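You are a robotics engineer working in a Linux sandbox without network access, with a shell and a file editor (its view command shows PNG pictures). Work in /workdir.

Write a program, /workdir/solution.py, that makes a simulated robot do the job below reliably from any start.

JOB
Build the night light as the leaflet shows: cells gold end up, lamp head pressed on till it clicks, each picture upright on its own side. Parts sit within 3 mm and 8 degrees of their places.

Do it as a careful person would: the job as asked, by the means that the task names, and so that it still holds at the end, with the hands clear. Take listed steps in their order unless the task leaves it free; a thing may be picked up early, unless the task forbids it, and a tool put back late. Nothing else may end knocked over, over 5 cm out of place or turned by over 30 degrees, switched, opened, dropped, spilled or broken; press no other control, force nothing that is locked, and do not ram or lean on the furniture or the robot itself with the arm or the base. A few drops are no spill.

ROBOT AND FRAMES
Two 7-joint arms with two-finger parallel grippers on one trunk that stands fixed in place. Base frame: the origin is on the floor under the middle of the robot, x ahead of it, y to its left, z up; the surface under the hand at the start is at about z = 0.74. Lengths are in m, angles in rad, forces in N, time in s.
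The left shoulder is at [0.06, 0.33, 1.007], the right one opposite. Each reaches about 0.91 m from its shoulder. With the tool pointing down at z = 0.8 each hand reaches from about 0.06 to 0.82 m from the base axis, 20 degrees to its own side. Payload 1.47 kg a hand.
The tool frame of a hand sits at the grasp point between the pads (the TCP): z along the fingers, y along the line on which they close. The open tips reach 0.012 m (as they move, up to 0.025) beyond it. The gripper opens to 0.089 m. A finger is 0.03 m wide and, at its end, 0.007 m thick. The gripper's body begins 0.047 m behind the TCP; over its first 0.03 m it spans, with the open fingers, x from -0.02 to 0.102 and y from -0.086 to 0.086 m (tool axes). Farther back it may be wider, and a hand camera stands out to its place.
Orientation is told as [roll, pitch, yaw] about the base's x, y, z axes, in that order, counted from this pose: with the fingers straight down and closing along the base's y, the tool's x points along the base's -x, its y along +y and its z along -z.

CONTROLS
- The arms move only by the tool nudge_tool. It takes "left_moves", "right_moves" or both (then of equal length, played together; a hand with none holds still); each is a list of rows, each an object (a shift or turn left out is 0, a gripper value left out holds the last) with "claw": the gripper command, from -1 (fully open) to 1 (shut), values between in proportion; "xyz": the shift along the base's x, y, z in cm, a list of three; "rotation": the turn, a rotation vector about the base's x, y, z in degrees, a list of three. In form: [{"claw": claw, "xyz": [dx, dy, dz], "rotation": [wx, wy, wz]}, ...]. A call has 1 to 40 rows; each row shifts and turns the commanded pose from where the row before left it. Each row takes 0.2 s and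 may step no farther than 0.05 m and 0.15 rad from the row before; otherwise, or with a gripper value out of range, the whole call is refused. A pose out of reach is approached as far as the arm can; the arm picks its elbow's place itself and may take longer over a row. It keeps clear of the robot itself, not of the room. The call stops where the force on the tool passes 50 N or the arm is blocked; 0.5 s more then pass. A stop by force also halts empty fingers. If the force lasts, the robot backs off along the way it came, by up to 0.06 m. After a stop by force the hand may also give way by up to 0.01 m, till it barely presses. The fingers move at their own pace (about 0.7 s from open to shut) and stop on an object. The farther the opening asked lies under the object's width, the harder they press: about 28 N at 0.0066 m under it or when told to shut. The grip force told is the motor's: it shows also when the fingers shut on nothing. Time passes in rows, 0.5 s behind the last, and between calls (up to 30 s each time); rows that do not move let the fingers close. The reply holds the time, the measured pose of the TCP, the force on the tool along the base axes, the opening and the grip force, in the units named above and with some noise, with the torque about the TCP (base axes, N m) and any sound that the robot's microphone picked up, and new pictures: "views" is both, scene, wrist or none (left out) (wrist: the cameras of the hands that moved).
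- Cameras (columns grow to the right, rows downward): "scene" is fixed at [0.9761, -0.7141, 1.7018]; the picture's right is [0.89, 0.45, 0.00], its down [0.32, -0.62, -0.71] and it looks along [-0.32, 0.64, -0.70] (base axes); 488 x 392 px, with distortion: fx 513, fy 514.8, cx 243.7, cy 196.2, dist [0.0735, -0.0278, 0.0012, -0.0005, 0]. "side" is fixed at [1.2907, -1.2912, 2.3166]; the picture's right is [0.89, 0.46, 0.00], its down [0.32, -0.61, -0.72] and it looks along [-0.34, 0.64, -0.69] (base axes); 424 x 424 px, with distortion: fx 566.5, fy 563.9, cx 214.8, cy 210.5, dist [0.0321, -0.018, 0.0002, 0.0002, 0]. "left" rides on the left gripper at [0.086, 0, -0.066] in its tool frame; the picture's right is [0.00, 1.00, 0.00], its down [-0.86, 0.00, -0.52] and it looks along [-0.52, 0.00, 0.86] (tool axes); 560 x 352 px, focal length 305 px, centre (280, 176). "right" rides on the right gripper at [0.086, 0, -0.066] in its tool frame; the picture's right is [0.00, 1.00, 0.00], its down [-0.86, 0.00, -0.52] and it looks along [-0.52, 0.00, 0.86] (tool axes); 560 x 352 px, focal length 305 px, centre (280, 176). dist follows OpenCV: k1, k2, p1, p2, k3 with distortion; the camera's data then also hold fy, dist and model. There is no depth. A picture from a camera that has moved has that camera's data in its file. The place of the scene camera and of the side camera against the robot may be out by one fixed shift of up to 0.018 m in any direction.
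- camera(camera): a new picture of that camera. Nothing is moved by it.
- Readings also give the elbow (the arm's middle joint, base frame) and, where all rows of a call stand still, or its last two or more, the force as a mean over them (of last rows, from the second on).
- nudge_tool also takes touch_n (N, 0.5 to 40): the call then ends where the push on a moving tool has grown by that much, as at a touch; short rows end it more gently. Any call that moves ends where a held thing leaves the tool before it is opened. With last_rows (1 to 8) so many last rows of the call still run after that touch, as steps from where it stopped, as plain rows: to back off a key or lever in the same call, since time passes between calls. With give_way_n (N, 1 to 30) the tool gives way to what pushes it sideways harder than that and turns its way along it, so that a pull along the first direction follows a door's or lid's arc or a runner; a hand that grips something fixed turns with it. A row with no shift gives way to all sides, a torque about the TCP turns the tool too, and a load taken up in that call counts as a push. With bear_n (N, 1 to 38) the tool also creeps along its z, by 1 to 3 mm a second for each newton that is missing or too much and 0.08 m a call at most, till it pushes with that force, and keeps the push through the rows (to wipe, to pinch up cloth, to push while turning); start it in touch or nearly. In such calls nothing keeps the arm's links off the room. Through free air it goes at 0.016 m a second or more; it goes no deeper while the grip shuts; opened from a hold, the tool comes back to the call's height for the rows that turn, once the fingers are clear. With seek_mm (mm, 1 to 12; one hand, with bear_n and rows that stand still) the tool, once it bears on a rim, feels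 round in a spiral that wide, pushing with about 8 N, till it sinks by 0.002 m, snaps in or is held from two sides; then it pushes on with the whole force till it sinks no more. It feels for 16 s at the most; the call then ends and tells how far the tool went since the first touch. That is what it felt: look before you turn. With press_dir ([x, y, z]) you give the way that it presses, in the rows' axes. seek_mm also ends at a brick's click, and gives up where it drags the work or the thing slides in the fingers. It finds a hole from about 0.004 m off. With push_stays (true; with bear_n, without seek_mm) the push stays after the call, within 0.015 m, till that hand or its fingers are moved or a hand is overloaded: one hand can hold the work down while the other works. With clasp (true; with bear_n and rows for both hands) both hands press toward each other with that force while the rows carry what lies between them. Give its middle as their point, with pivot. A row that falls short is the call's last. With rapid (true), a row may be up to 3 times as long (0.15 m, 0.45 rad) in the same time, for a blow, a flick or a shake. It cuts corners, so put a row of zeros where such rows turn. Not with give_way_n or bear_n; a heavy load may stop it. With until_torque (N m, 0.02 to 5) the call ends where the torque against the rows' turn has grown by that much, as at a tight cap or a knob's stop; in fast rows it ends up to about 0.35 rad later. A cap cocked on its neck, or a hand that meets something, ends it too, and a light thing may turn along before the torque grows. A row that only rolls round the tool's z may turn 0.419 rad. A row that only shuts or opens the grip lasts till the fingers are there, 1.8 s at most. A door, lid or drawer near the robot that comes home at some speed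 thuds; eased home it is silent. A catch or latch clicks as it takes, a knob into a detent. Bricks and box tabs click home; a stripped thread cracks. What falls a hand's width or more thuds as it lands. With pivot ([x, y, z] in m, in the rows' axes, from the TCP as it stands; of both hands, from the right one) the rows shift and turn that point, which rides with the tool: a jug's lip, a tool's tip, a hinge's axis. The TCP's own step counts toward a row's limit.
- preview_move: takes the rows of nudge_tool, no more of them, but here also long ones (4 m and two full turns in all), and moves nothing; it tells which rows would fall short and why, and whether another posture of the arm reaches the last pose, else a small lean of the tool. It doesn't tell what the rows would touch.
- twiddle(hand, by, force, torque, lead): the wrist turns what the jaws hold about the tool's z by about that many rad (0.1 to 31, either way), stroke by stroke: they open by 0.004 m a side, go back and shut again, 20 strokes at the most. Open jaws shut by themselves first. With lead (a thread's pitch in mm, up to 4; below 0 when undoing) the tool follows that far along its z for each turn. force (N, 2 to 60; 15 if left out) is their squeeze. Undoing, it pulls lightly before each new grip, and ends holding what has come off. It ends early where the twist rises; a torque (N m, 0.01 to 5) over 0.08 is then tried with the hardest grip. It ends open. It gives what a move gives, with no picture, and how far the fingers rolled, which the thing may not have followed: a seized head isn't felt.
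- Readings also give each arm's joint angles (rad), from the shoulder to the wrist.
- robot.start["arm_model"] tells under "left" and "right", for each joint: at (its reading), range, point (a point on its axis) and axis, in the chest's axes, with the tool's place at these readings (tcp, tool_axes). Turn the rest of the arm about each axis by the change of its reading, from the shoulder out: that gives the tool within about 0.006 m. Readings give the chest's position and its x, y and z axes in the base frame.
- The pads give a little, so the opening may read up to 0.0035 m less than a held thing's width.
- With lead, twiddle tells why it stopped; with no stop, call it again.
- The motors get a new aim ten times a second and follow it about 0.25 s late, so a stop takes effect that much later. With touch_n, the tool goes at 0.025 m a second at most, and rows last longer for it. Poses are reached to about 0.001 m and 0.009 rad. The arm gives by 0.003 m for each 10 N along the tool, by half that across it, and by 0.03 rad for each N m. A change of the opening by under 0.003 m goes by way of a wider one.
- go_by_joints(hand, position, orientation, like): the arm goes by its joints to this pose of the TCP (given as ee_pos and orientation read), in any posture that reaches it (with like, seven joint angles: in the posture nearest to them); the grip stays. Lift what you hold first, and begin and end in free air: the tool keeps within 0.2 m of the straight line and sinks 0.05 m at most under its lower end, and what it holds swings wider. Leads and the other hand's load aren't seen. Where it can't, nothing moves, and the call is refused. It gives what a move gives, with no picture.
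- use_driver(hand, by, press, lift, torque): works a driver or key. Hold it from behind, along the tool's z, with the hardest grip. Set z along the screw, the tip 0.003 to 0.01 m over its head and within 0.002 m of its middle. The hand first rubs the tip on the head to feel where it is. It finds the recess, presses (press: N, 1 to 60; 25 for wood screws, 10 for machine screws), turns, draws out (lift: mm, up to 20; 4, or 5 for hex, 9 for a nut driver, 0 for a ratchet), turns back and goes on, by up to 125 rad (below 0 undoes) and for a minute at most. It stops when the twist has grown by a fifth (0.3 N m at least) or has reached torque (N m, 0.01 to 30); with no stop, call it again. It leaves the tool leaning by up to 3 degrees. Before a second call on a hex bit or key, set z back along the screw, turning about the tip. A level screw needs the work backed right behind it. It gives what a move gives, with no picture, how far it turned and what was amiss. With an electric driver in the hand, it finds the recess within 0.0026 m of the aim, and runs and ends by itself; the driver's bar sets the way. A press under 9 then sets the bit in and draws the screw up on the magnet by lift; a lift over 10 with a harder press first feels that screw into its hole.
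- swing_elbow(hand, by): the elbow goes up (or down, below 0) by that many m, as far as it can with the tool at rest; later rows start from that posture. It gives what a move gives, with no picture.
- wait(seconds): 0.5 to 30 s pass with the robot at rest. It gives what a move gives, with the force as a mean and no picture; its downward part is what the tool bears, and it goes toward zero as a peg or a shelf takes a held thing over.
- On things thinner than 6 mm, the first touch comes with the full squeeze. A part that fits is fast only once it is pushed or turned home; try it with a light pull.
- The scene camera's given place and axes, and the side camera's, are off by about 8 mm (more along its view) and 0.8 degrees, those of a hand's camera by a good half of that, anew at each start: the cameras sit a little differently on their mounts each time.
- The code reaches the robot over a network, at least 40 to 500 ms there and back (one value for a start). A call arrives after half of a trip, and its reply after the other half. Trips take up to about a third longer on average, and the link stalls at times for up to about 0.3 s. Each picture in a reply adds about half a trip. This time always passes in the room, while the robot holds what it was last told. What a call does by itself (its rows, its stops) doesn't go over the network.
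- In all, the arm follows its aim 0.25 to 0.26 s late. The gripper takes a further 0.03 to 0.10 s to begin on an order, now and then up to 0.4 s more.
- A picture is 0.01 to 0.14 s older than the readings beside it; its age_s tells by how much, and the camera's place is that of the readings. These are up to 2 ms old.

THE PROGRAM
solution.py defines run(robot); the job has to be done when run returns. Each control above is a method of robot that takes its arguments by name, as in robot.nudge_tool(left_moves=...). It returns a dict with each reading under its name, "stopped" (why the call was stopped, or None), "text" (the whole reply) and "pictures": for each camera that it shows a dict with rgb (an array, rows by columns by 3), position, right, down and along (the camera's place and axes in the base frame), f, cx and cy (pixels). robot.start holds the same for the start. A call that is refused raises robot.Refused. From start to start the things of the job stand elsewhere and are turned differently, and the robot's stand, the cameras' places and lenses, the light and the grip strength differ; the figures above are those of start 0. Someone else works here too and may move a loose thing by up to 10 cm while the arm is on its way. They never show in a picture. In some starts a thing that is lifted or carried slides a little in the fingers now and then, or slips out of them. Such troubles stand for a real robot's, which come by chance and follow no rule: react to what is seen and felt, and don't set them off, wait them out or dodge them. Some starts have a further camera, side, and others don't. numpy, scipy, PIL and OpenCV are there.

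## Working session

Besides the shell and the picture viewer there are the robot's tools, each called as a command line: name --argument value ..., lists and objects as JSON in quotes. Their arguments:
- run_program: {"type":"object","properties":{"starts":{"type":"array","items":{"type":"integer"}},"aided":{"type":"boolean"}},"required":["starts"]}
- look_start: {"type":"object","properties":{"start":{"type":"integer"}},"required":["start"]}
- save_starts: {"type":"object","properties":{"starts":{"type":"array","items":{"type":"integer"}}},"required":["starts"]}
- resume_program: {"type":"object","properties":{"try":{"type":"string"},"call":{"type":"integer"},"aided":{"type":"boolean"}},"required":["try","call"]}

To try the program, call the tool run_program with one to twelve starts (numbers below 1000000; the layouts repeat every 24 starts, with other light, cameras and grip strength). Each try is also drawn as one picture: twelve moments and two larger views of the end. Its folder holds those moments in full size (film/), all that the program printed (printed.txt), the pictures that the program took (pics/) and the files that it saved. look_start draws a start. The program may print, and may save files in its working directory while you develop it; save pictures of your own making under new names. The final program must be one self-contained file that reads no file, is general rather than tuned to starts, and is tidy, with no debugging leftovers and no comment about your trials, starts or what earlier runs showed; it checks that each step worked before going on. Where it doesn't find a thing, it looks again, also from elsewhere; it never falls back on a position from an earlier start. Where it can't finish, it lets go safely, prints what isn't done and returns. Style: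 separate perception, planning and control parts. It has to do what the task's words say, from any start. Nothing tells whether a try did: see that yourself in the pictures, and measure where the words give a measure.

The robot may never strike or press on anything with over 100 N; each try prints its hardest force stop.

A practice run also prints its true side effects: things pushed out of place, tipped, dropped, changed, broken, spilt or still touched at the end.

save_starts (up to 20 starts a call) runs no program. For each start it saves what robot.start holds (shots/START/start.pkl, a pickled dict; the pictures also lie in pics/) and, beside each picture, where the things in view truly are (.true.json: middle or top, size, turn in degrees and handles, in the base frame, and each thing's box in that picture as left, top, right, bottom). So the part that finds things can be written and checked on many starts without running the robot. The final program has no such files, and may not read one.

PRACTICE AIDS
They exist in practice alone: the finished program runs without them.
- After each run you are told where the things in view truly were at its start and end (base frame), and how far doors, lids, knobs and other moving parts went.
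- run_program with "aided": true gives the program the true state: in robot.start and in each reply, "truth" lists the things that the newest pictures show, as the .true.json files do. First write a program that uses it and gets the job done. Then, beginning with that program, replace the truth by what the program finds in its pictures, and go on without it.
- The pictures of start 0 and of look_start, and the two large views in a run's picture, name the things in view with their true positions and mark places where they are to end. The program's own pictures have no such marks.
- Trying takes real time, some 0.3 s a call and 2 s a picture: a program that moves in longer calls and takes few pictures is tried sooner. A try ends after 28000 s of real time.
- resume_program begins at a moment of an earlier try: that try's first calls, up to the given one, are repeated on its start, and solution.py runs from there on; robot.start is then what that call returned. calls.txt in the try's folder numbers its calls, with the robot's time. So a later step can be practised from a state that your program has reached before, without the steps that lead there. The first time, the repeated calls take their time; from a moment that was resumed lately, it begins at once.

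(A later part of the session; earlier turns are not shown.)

```bash
cd /workdir; for s in 0 2 7 20; do echo "#### $s"; grep -E '^==|MISS|in hand|gripped|heard|pull|bear \[|^remeasure' runs/011_start$s/log.txt | awk '/^remeasure/{ if ($0 !~ /\((0\.[89]|1 )/) print; next} {print}' | sed 's/.*t [0-9.]* heard/heard/' | cut -c1-120 | tr '\n' '|' | sed 's/==/\n==/g; s/  */ /g' | cut -c1-420; echo; done
```

```text
#### 0

== cell left [ 0. -12. 0.] 0.014|gripped 0.0144 [ 7.88 -0.11 51.64] [ 7.9 0. 52.03]|in hand [-0.0878 0.0199 -0.2229] [-0.0571 0.2567 0.0083] (0.8924 29)|
== cell right [0. 0. 0.] 0.014|gripped 0.0142 [ 6.89 -0.78 53.9 ] [ 7. 0. 52.86]|in hand [-0.5654 0.2287 -0.0977] [-0.085 0.0139 0.0125] (1 13)|
== lamp head right [0. 0. 0.] 0.046|gripped 0.0462 [-0.27 -0.15 49.45] [ 0. 0. 49.63]|in hand [0.0935 0.0584 0.0549] [-0.0016 0.125 0.0058] (0.9483 85)|heard: snap|
== post left [ 0. 0. 180.] 0.018|gripped 0.0179 [ 0.2 0.1 105.16] [ 0. 0. 104.82]|in hand [-0.5712 -0.1356 0.1216] [-0.1344 0.098 -0.0008] (0.48 86)| bear [ 5.11 -1.59 6.92] [-1.92 1.23 14.58] None| pull [ 5.14 -1.53 6.92] [-0.65 0.84 16.08] None|
== post left [ 0. 0. 90.] 0.018|gripped 0.018 [ -0.18 0.04 105.54] [ 0. 0. 104.82]|in hand [-0.2878 -0.3912 -0.3159] [-0.0975 0.5668 -0.0052] (0.5884 84)| MISS| bear [ 7.03 -1.86 1.2 ] [-1.87 0.5 16.33] None| pull [ 6.9 -1.68 1.3 ] [ 1.05 -1.07 10. ] None|
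== post left [0. 0. 0.] 0.018|gripped 0.0181 [ -0.02 0.85 104.62] [ 0. 0. 104.82]|in hand [-0.0942 -0.7422 0.3275] [ 0.055 0.0972 -0.0406] (0.6742 86)|
== post left [ 0. 0. 180.] 0.018|gripped 0.0179 [ -0.16 -0.38 105.77] [ 0. 0. 104.82]|in hand [-0.3918 0.1713 0.439 ] [-0.1589 -0.0312 0.0675] (0.7298 88)|
== star panel left [ 0. 24. 0.] 0.003|gripped 0.0029 [-38.77 -0.45 99.24] [-39.05 0. 99.67]|in hand [0.1344 0.0874 0.0044] [ 0.1256 0.0012 -0.0679] (1 47)|
== cloud panel right [-0. 32. 90.] 0.084|gripped 0.0839 [-54.71 0.87 93.93] [-54.05 0. 93.02]|in hand [ 0.3817 -0.2863 -0.2235] [ 0.1871 -0.4455 0.0423] (0.9796 110)|
== moon panel right [ 0. 12. 0.] 0.003|gripped 0.0029 [-20.5 -0.18 105.57] [-19.96 0. 105.87]|in hand [ 0.1229 -0.0255 0.0036] [-0.1635 -0.1195 -0.2304] (0.9811 53)|
== cat panel left [ 0. 24. 0.] 0.003|gripped 0.0029 [-38.75 0. 99.85] [-39.05 0. 99.67]|in hand [-0.111 -0.2671 -0.0039] [ 0.0764 -0.0684 -0.0823] (1 46)|remeasure base [-0.0076 -0.1859 0. ] 0.07092 (0.7625 603) 0.7194|
== top frame left [ 0. 0. 180.] 0.031|gripped 0.0293 [-0.13 45.27 26.53] [ 0. 45.5 25.97]|remeasure base [-0.5334 0.0822 0. ] 0.2949 (0.7796 161) 0.6148|in hand [ 0.1355 -0.7854 -0.1043] [-0.0787 -0.0704 -0.0205] (0.9082 98)| bear [ 3.93 -1.4 0.25] [-2.01 1.41 15.46] None| pull [ 1.93 -1.1 0.25] [-0.94 0.89 7.34] None|
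== roof right [ 0. 0. 45.] 0.0174|remeasure roof [-0.02 -1.49 -0. ] -2.474 (0.02836 152) 0.1074|gripped 0.0002 [-0.52 0.23 56.95] [ 0. 0. 57.33]|in hand [0.8042 0.2317 0.1501] [-0.1866 -0.0281 0.0823] (0.3555 136)| bear [ 1.1 1.25 -33.13] [ 0.27 0.28 -0.24] None| pull [1.1 0.95 4.57] [-0.13 0.25 0.07] None|remeasure base [-0.1574 0.2396 0. ] -0.01101 (0.5159 304) 0.5502|

#### 2

== cell left [ 0. -12. 0.] 0.014|gripped 0.0145 [ 7.87 -0.27 52.8 ] [ 7.9 0. 52.03]|in hand [-0.1608 0.0817 -0.3261] [ 0.0199 0.3287 -0.0025] (0.963 27)|
== cell left [ 0. -12. 0.] 0.014|gripped 0.0142 [ 0.06 -0.24 51.53] [ 0.9 0. 52.03]|in hand [ 0.1396 0.1369 -0.2164] [ 0.012 0.2051 -0.0111] (0.9805 21)|
== lamp head left [0. 0. 0.] 0.046|gripped 0.0458 [-0.59 0.12 49.86] [ 0. 0. 49.63]|in hand [-0.0592 -0.0565 -0.2988] [-0.2434 0.1216 -0.0023] (0.9808 73)|heard: snap|
== post left [ 0. 0. 180.] 0.018|gripped 0.018 [ -0. 0.55 104.86] [ 0. 0. 104.82]|in hand [0.2195 0.0109 0.2545] [0.0131 0.4882 0.0013] (0.7835 88)| bear [ 4.66 -5.07 -2.06] [-1.88 0.76 14.15] None| pull [ 1.51 -1.67 -2.67] [ 0.86 -0.85 2.52] None|
== post left [ 0. 0. 180.] 0.018|gripped 0.0178 [ 0.21 -0.2 104.19] [ 0. 0. 104.82]|in hand [-0.2499 0.4125 0.2453] [0.0313 0.2715 0.0328] (0.7117 89)| bear [ 1.89 -1.58 -6.66] [-3.26 3.56 13.68] None| pull [ 0.88 -1.11 -1.76] [0.54 0.87 0.05] None|
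== post left [0. 0. 0.] 0.018|gripped 0.0181 [ -0.87 -0.42 105.57] [ 0. 0. 104.82]|in hand [-0.0664 0.1896 0.1545] [0.0516 0.1092 0.031 ] (0.7445 88)|
== post left [ 0. 0. 180.] 0.018|gripped 0.0179 [ -0.81 0.43 105.78] [ 0. 0. 104.82]|in hand [-0.0371 -0.2336 0.2604] [-0.0666 -0.194 -0.0045] (0.7408 87)|
== star panel right [ 0. 12. 0.] 0.003|gripped 0.0027 [-19.84 0.03 106.29] [-19.96 0. 105.87]|in hand [0.5569 0.1348 0.0414] [-0.1131 0.2112 0.2368] (0.9429 70)|remeasure base [-0.1327 0.0093 0. ] -0.01791 (0.7882 634) 0.769|
== cloud panel left [ 0. 24. 0.] 0.003|gripped 0.0029 [-39.94 -0.2 100.7 ] [-39.05 0. 99.67]|in hand [ 0.1351 0.1993 -0.0207] [-0.0304 -0.1171 0.0643] (1 50)|
== moon panel right [0. 0. 0.] 0.003|gripped 0.0027 [ 0.7 0.38 107.63] [ 0. 0. 107.97]|in hand [-0.6015 0.2652 -0.0499] [ 0.0277 -0.059 -0.1855] (0.9867 75)|
== cat panel right [ 0. 24. 0.] 0.003|gripped 0.0028 [-39.37 0.17 99.96] [-39.05 0. 99.67]|in hand [0.2055 0.2075 0.0134] [-0.1097 0.2224 -0.1149] (1 41)| MISS| MISS|
== top frame right [0. 0. 0.] 0.031|gripped 0.0303 [ -0.33 -45.57 25.26] [ 0. -45.5 25.97]|in hand [0.1602 0.5547 0.1819] [-0.1474 -0.0115 0.5905] (0.8723 118)| bear [ 2.54 1.3 -3.46] [-1.93 -1.29 14.24] None| pull [ 0. -0.4 -2.29] [-0.05 0.15 -0.89] None|
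== roof right [ 0. 0. 45.] 0.0174|gripped 0.0179 [ 0.37 0.16 57.46] [ 0. 0. 57.33]|in hand [ 0.8325 -0.4522 -0.9982] [-0.8174 0.0291 -0.1652] (0.9165 159)| bear [2.29 0.6 0.05] [-2.27 -0.52 12.99] None| pull [ 1.55 -0.04 -0.06] [-0.33 0.41 6.51] None|remeasure base [ 0.3624 -0.1634 0. ] 0.06737 (0.7233 316) 0.8075|

#### 7

== cell left [ 0. -12. 0.] 0.014|gripped 0.0143 [ 8.53 0.34 51.75] [ 7.9 0. 52.03]|in hand [-0.3863 0.0679 -0.2039] [-0.1015 0.1872 0.0222] (0.9611 26)|
== cell left [0. 0. 0.] 0.014|gripped 0.0143 [ 6.16 -0.3 52.98] [ 7. 0. 52.86]|in hand [-0.5934 0.1809 -0.1211] [0.0498 0.0296 0.0089] (1 13)|
== lamp head left [0. 0. 0.] 0.046|gripped 0.0457 [-0.22 -0.1 49.47] [ 0. 0. 49.63]|in hand [ 0.2249 0.1815 -0.14 ] [-0.0267 0.1137 -0.0004] (0.9151 90)|heard: snap|
== post left [ 0. 0. -90.] 0.018|gripped 0.0179 [ -1.33 -0.26 104.51] [ 0. 0. 104.82]|in hand [0.3111 0.4567 0.2418] [0.2686 0.6026 0.0076] (0.798 85)| bear [ 3.26 -1.07 -1.75] [-3.28 3.64 14.56] None| pull [ 1.12 -0.3 -1.85] [0.92 0.87 0.49] None|
== post left [ 0. 0. 180.] 0.018|gripped 0.0183 [ -0.92 -0.61 104.97] [ 0. 0. 104.82]|in hand [0.0754 0.3823 0.1527] [-0.0586 0.4978 -0.002 ] (0.752 86)| bear [ 1.28 -0.07 -4.02] [-2.19 3.18 14.89] None| pull [-0.75 1.27 -1.92] [ 0.43 0.06 -0.09] None|
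== post left [0. 0. 0.] 0.018|gripped 0.0181 [ -0.66 0.75 104.71] [ 0. 0. 104.82]|in hand [ 0.5738 -0.2528 0.0201] [0.1459 0.9654 0.0136] (0.6085 86)|remeasure base [-0.0563 -0.0954 -0. ] 0.02743 (0.6565 429) 0.6442|
== post left [ 0. 0. -90.] 0.018|gripped 0.018 [ -0.95 0.59 105.76] [ 0. 0. 104.82]|in hand [-0.518 -0.2585 0.0261] [ 0.0279 0.1507 -0.0003] (0.7913 85)|
== star panel right [0. 0. 0.] 0.003|remeasure panel holder [ 0.1897 -0.1276 -0. ] 0.1264 (0.7863 359) 0.8144|gripped 0.0027 [ -0.32 -0.19 107.75] [ 0. 0. 107.97]|remeasure base [-0.3551 -0.3881 0. ] -0.2107 (0.7162 418) 0.7673|in hand [ 0.0077 0.5049 -0.0048] [-0.1049 0.1961 0.1332] (0.9857 70)|remeasure base [ 0.1807 0.1433 -0. ] -0.0495 (0.7046 623) 0.7585|
== cloud panel right [0. 0. 0.] 0.003|gripped 0.0031 [ 0.14 -0.27 108.87] [ 0. 0. 107.97]|in hand [-0.4964 0.3665 -0.0244] [ 0.0157 -0.0205 -0.0266] (1 70)|
== moon panel right [0. 0. 0.] 0.003|remeasure panel holder [ 0.0691 -0.2927 -0. ] 0.1564 (0.6432 256) 0.7476|gripped 0.0029 [ 0.93 0.28 107.87] [ 0. 0. 107.97]|remeasure base [-0.1618 -0.1666 -0. ] -0.1071 (0.7813 476) 0.7783|in hand [-0.0407 -0.0221 -0.0268] [0.0022 0.1276 0.3185] (0.9809 72)|remeasure base [-0.0888 0.2138 -0. ] 0.2942 (0.6953 634) 0.6453|
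== cat panel right [0. 0. 0.] 0.003|remeasure panel holder [0.0081 0.0598 0. ] -0.1343 (0.6161 173) 0.6678|gripped 0.0028 [ 0.03 -0.19 108.2 ] [ 0. 0. 107.97]|in hand [0.073 0.2695 0.0138] [-0.0887 -0.0031 -0.1303] (0.9649 71)|remeasure base [ 0.3431 -0.0356 -0. ] 0.09454 (0.7924 650) 0.636|
== top frame right [0. 0. 0.] 0.031|gripped 0.0304 [ -0.5 -45.1 26.27] [ 0. -45.5 25.97]|remeasure base [ 0.0644 -0.6628 -0. ] 0.01237 (0.5288 149) 0.5749|in hand [-0.1661 0.1973 -0.1458] [ 0.0311 -0.1907 0.1909] (0.7762 127)| bear [ 3.44 0.8 -0.22] [-1.51 -1.34 15.44] None| pull [ 1.86 0.05 -0.71] [0.49 0.42 6.62] None|remeasure base [0.1588 0.2944 0. ] 0.0371 (0.6643 312) 0.6694|
== roof right [ 0. 0. 22.5] 0.0174|remeasure roof [-0.16 -1.63 -0. ] -0.127 (0.4906 147) 0.6587|gripped 0.0179 [ 0.16 0.32 57.26] [ 0. 0. 57.33]|remeasure base [0.5782 0.3714 0. ] 0.04768 (0.5755 185) 0.6904|in hand [-1.1354 0.1203 -0.2069] [ 0.2102 -0.4755 0.0029] (0.8387 146)| bear [ 3.59 2.47 -0.87] [-1.62 -2.06 14.98] None| pull [ 2.28 1.47 -1.07] [-0.61 -0.47 6.28] None|remeasure base [-0.1119 0.5593 0. ] -0.147

#### 20

== cell left [ 0. -12. 0.] 0.014|gripped 0.0146 [ 8.01 0.69 51.78] [ 7.9 0. 52.03]|in hand [-0.2782 -0.2864 -0.2074] [-0.0087 0.1571 0.0022] (0.9192 28)|
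== cell right [0. 0. 0.] 0.014|gripped 0.0145 [ 6.47 0.15 52.76] [ 7. 0. 52.86]|in hand [-0.7709 -0.1598 -0.1596] [-0.114 0.0377 -0.0075] (0.9412 17)|
== lamp head right [0. 0. 0.] 0.046|gripped 0.0448 [ 0.02 0.05 49.76] [ 0. 0. 49.63]|in hand [-0.2805 -0.1572 0.1498] [ 0.0297 -0.0685 -0.0019] (0.9783 60)|heard: snap|
== post right [ 0. 0. -90.] 0.018|gripped 0.0181 [ 0.21 0.14 105.97] [ 0. 0. 104.82]|in hand [-0.0762 -0.3966 0.2779] [-0.0454 -0.2002 -0.0076] (0.7941 89)| bear [ 6.45 3.2 -0.4 ] [-1.44 -1.76 15.55] None| pull [ 3.75 1.96 -0.61] [ 1.22 -0.52 6.87] None|
== post right [ 0. 12. 180.] 0.018|gripped 0.018 [-19.85 -0.01 104.15] [-19.75 0. 102.74]|in hand [-0.1021 -0.0987 0.3536] [ 0.0547 -0.0345 -0.0607] (0.8636 84)| bear [ 7.13 2.52 -1.24] [-1.94 -1.37 15.32] None| pull [ 5.08 2.2 -1.12] [1.37 0.59 6.04] None|
== post left [ 0. 24. 0.] 0.018|gripped 0.0177 [-37.84 -0.55 96.82] [-38.64 0. 96.61]|in hand [-0.41 0.2283 0.1327] [ 0.0361 -0.0691 -0.0024] (0.8552 67)|
== post left [0. 0. 0.] 0.018|gripped 0.0179 [ -0.8 0.58 105.19] [ 0. 0. 104.82]|in hand [ 0.213 -0.8952 -0.0696] [-0.072 1.0597 -0.043 ] (0.6716 86)|
== star panel right [ 0. 12. 90.] 0.084|gripped 0.0841 [-21.17 0.01 107.32] [-21.21 -0. 106.29]|in hand [ 0.1685 -0.3657 -0.3821] [ 0.1337 -0.391 0.1609] (0.9921 155)|
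== cloud panel right [-0. 32. 90.] 0.084|gripped 0.084 [-54.18 -0.43 93.91] [-54.05 0. 93.02]|remeasure base [-0.248 0.1763 -0. ] 0.01943 (0.779 200) 0.7688|in hand [ 0.7933 0.0811 -0.236 ] [-0.0321 -0.6013 -0.1517] (0.9928 138)|
== moon panel right [ 0. 12. 0.] 0.003|gripped 0.0028 [-20.2 -0.08 105.84] [-19.96 0. 105.87]|in hand [ 0.7524 -0.0338 -0.0871] [-0.0304 0.074 0.1259] (0.9367 79)|remeasure base [ 0.0289 0.1041 -0. ] 0.06603 (0.7723 715) 0.7165|
== cat panel right [-0. 24. 90.] 0.084|gripped 0.0841 [-41.6 -0.04 100.56] [-41.49 0. 99.7 ]|in hand [ 0.6555 -0.0174 -0.1187] [ 0.0496 -0.7603 -0.0853] (0.979 143)|
== top frame right [ 0. 0. 180.] 0.031|gripped 0.0303 [ 0.23 45.58 26.05] [ 0. 45.5 25.97]|remeasure base [ 0.3765 -0.3033 0. ] 0.2998 (0.7447 149) 0.7196|in hand [-0.3782 -0.6545 0.2327] [ 0.0841 0.0881 -0.2161] (0.897 91)| bear [ 1.61 1.77 -0.15] [-2.15 -1.4 15.56] None| pull [ 0.7489 0.8948 -0.3804] [-1.33 -0.13 8.42] None|
== roof right [0. 0. 0.] 0.0174|gripped 0.0178 [-0.69 0.33 58.7 ] [ 0. 0. 57.33]|in hand [ 0.1181 -0.4575 0.1987] [ 0.1382 -0.1219 0.0004] (0.8575 176)| bear [ 3.7 1.71 -2.95] [-1.8 -1.49 13.9 ] None| pull [ 0.81 0.75 -3.24] [0.89 0.19 2.73] None|
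```

View /workdir/runs/011_start7/film.png

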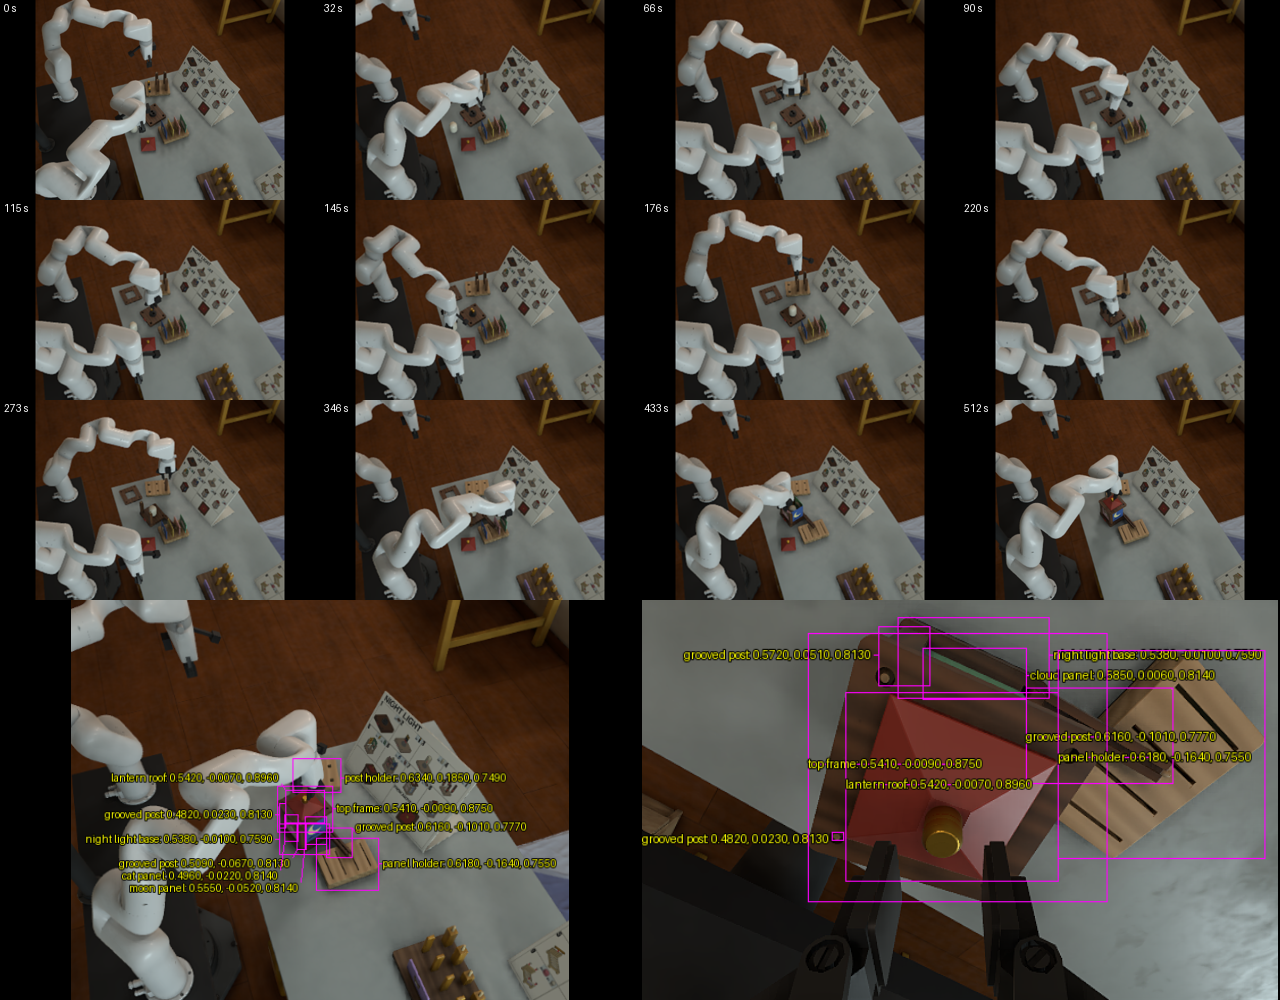

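```bash
cd /workdir && sec(){ awk -v n=$2 '/^==/{k++} k==n' runs/011_start$1/log.txt | grep -v 'truth [^gn]\|truth grooved.*0.812\|go_by' | sed "s/stopped in row \([0-9]*\).* t /STOP\1 t /; s/{'touch_n': \([0-9]*\)}/T\1/; s/  */ /g" | cut -c1-150; }; sec 7 6 | tail -n +12; echo; sec 0 4 | tail -n +13; sec 0 5 | tail -n +13
```

```text
 #151 l 5r [ 0. 0. 24.] -> [694.6 203.5 887.2] F [ 0.4 0.3 -0.8] g 0.0181 t 248.1 
 #152 l 4r [ 0. 0. 137.6] -> [ 695.4 203.9 1024.8] F [-0.4 0.9 -0.7] g 0.0181 t 249.8 
 #154 l 4r [ 0.4 0.3 -140.2] -> [599. -41.9 884.7] F [ 0. 0.4 -0.4] g 0.0181 t 252.8 
 #155 l 1r [0. 0. 0.] {'views': 'wrist'} -> [599. -42. 884.9] F [-0.1 0.3 -0.3] g 0.0181 t 253.6 
remeasure base [ 0.1961 0.1817 -0. ] -0.07359 (0.9187 312) 0.8103
in hand [ 0.5738 -0.2528 0.0201] [0.1459 0.9654 0.0136] (0.6085 86)
 shown 17 put
 #156 l 1r [-0.7 2. -0.1] -> [598.5 -38.5 884.9] F [-0.6 -0.1 -0.4] g 0.0181 t 254.9 
 #157 l 1r [-0.1 -1. -0.1] -> [598.3 -40.2 884.9] F [-0.2 0.3 -0.4] g 0.0181 t 255.7 
 hover err [-0.2 -0.13 21.13] [ 0.0394 0.0987 -0.1778]
 #158 l 10r [ 0. 0. -14.1] T9 -> [598.6 -40.1 876.5] F [-0.6 1. 7.8] g 0.0181 t 258.3 
 down [ 0.3 0.02 12.73]
 #159 l 2r [ 0. 0. -7.7] T9 -> [599.5 -42.6 875.8] F [-1.7 -1.1 14.6] g 0.0181 t 259.3 
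 down [ 1.85 -3.59 12.03]
 #160 l 14r [ 0. 0. -16.] T9 -> [600.1 -44.4 862.1] F [-0.5 -2.3 17.1] g 0.0181 t 262.6 
 down [ 2.89 -6.14 -1.65]
 #161 l 1r [0 0 0] (0.3258) -> [600. -44.5 862.2] F [ 0.2 -0.2 0.3] g 0.0301 t 264 
 #162 l 6r [ 0. 0. 40.] -> [598.1 -39.5 888.5] F [ 0.4 0.3 -0.3] g 0.0301 t 265.8 
 #163 l 1r [0. 0. 0.] {'views': 'wrist'} -> [598.1 -39.3 888. ] F [0. 0. 0.3] g 0.0301 t 266.6 
remeasure base [-0.0563 -0.0954 -0. ] 0.02743 (0.6565 429) 0.6442
placed (0.09033 134)
 shown 18 after
 truth grooved post [0.481 0.023 0.813] -74 0 (0.747 0.879)
 truth grooved post [ 0.508 -0.067 0.813] 17 0 (0.747 0.879)
 truth grooved post [ 0.616 -0.101 0.778] 92 79 (0.756 0.799)
 truth night light base [ 0.538 -0.01 0.759] -73 0 (0.74 0.778)
time 431 266.6
cost 0.09732

 #94 l 1r [0 0 0] (1) -> [479.3 229.6 863.5] F [-0. 0.4 -0.1] g 0.0179 t 195.7 
gripped 0.0179 [ 0.2 0.1 105.16] [ 0. 0. 104.82]
 #95 l 5r [ 0. 0. 24.] -> [480.2 230.5 886.7] F [-0.5 -0.2 -0.1] g 0.0179 t 197.4 
 #96 l 3r [ 0. 0. 118.8] -> [ 481. 233.7 1009.1] F [ 0. 0.4 -0.7] g 0.0179 t 199.2 
 #98 l 4r [ 0.3 1.4 -120.6] -> [527.1 -8.9 886. ] F [-0.6 0.9 0.4] g 0.0179 t 202.6 
 #99 l 1r [0. 0. 0.] {'views': 'wrist'} -> [527. -8.9 886. ] F [ 0.4 -0.3 -0.1] g 0.0179 t 203.5 
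remeasure base [ 0.1109 -0.1884 0. ] 0.1766 (0.9925 153) 0.959
in hand [-0.5712 -0.1356 0.1216] [-0.1344 0.098 -0.0008] (0.48 86)
 shown 11 put
 #100 l 1r [ 0.8 -0.5 -0.1] -> [528.3 -9.2 885.4] F [ 0.3 0.1 -0.3] g 0.0179 t 204.8 
 hover err [ 0.52 0.21 20.51] [-0.1606 -0.0431 -0.1098]
 #101 l 10r [ 0. 0. -13.5] T9 -> [527.8 -7.4 872.2] F [ 0.9 -1.7 1.8] g 0.0179 t 207.5 
 down [0.52 1.25 7.31]
 #102 l 10r [ 0. 0. -11.3] T9 -> [528.1 -7.7 872.2] F [ 0.8 -1.2 2.2] g 0.0179 STOP6 t 209.5 
 down [0.53 1.06 7.31]
 #103 l 5r [0. 0. 0.] {'bear_n': 20, 'press_dir': [0, 0, -1]} -> [531.5 -9.9 871.8] F [-1.9 1.2 14.6] g 0.0179 t 211.2 
 bear [ 5.11 -1.59 6.92] [-1.92 1.23 14.58] None
 #104 l 2r [0. 0. 5.] -> [531.3 -9.4 871.8] F [0.7 0. 9.6] g 0.0179 t 212.5 
 #105 l 3r [ 0. 0. -2.9] -> [531.4 -9.9 871.8] F [ 0. 0.8 16.4] g 0.0179 t 213.8 
 #106 l 2r [0. 0. 0.] -> [531.4 -9.9 871.8] F [-0.6 0.8 16.1] g 0.0179 t 214.9 
 pull [ 5.14 -1.53 6.92] [-0.65 0.84 16.08] None
 #107 l 9r [ 0. 0. -9.9] T9 -> [531.7 -10.4 862.6] F [-1.2 0. 17.8] g 0.0179 t 217.5 
 down [ 5.31 -2.09 -2.28]
 #108 l 1r [0 0 0] (0.3258) -> [531.8 -10.2 862.6] F [0.1 0.1 0.1] g 0.03 t 219.1 
 #109 l 6r [ 0. 0. 40.] -> [528.3 -6.6 889.5] F [ 0.1 -0.1 -0.1] g 0.03 t 221 
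 #110 l 1r [0. 0. 0.] {'views': 'wrist'} -> [528.2 -6.6 889.2] F [-0. 0.3 -0.3] g 0.03 t 221.9 
remeasure base [0.4097 0.0282 0. ] -0.3296 (0.9126 290) 0.8636
placed (0.8375 144)
 shown 12 after
 truth grooved post [ 0.527 -0.009 0.813] -21 0 (0.747 0.879)
 truth night light base [0.588 0.015 0.759] -21 0 (0.74 0.778)
time 336.4 221.9
cost 0.08893
 #121 l 1r [0. 0. 0.] {'views': 'wrist'} -> [617.5 -44. 887.1] F [ 0.2 -0.3 -0.1] g 0.018 t 242.9 
remeasure base [-0.413 0.073 0. ] 0.1201 (0.9825 141) 0.9035
in hand [-0.2878 -0.3912 -0.3159] [-0.0975 0.5668 -0.0052] (0.5884 84)
 shown 14 put
 #122 l 1r [-1.3 0.4 -1.2] -> [617.1 -43.1 885.7] F [ 0. 0.7 -0.1] g 0.018 t 244.3 
 #123 l 1r [-1. -0.4 0.1] -> [615.3 -43.3 885.6] F [-0.4 -0.7 -0.4] g 0.018 t 245.3 
 hover err [-0.43 0.42 20.71] [ 0.0438 -0.2553 0.115 ]
 #124 l 10r [ 0. 0. -13.7] T9 -> [615.7 -43.7 879.4] F [-0.6 0.1 0. ] g 0.018 STOP10 t 248.3 
 down [-0.23 0.1 14.51]
 MISS
 #125 l 1r [0. 0. 0.] {'views': 'wrist'} -> [614.2 -43.1 879.3] F [0.3 0.4 0.5] g 0.018 t 249.4 
 shown 15 miss
 #126 l 2r [0. 0. 5.] -> [614.6 -43.9 883. ] F [ 0.6 -0.9 -0.4] g 0.018 t 250.8 
 #127 l 1r [ 2.5 -0.1 -1.1] -> [616.3 -42.3 881.6] F [ 0.2 -0.2 -0.1] g 0.018 t 251.7 
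 #128 l 1r [ 0.7 -1.2 0.2] -> [617. -45.2 883. ] F [ 0.2 -1.1 -0.2] g 0.018 t 252.6 
 #129 l 1r [ 0.1 0.7 -0.7] -> [616.4 -43.8 881.2] F [-0.5 0.2 -0.7] g 0.018 t 253.6 
 #130 l 1r [ 0.4 -0.1 0.3] -> [618.2 -44.5 881.9] F [0.1 0.6 0.1] g 0.018 t 254.5 
 #131 l 7r [ 0. 0. -10.] T9 -> [617.9 -43.4 872.7] F [-0.1 -2.4 1.3] g 0.018 t 256.8 
 down [ 2.25 -0.16 7.8 ]
 #132 l 10r [ 0. 0. -11.8] T9 -> [618.1 -43.7 866.4] F [-2.4 0.4 8.6] g 0.018 t 259.5 
 down [2.4 0.01 1.5 ]
 #133 l 5r [0. 0. 0.] {'bear_n': 20, 'press_dir': [0, 0, -1]} -> [621. -44.8 866.1] F [-1.9 0.5 16.3] g 0.018 t 261.2 
 bear [ 7.03 -1.86 1.2 ] [-1.87 0.5 16.33] None
 #134 l 2r [0. 0. 5.] -> [621.2 -44.8 866.1] F [-1.6 0.2 14.3] g 0.018 t 262.4 
 #135 l 3r [0. 0. 2.8] -> [621.1 -44.6 866.2] F [ 0.3 -1.4 10.3] g 0.018 t 263.7 
 #136 l 2r [0. 0. 0.] -> [621.1 -44.6 866.2] F [ 1. -1.1 10. ] g 0.018 t 264.9 
 pull [ 6.9 -1.68 1.3 ] [ 1.05 -1.07 10. ] None
 #137 l 4r [ 0. 0. -4.3] T9 -> [621.2 -44.6 866.1] F [-1.7 -0.6 14.7] g 0.018 t 266.4 
 down [ 6.8 -1.61 1.19]
 #138 l 1r [0 0 0] (0.3258) -> [621.2 -44.4 866.2] F [-0.2 -0.3 0.1] g 0.0301 t 268 
 #139 l 6r [ 0. 0. 40.] -> [618. -42.1 893.5] F [0.3 0.2 0.2] g 0.0301 t 269.9 
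 #140 l 1r [0. 0. 0.] {'views': 'wrist'} -> [618.1 -41.8 893. ] F [-0.1 0.2 0.3] g 0.0301 t 270.9 
remeasure base [ 0.1347 0.2965 -0. ] 0.2105 (0.9171 311) 0.851
placed (0.8888 140)
 shown 16 after
 truth grooved post [ 0.527 -0.009 0.813] -21 0 (0.747 0.879)
 truth grooved post [ 0.615 -0.043 0.813] 69 0 (0.747 0.879)
 truth night light base [0.588 0.015 0.759] -21 0 (0.74 0.778)
time 422.1 270.9
cost 0.04251
```

```bash
cd /workdir && wc -l src/*.py tmp/harness.py tmp/exp1.py && cat build.sh
```

```text
   81 src/a_head.py
  327 src/b_kit.py
  365 src/c_see.py
   77 src/d_arm.py
  113 src/e_plan.py
  109 src/f_hand.py
  203 src/g_job.py
   34 tmp/harness.py
   38 tmp/exp1.py
 1347 total
#!/bin/bash
# build.sh [extra files]: concatenates the source into solution.py
cd /workdir; cat src/[a-z]_*.py "$@" > solution.py; python3 -m py_compile solution.py && wc -l solution.py
```

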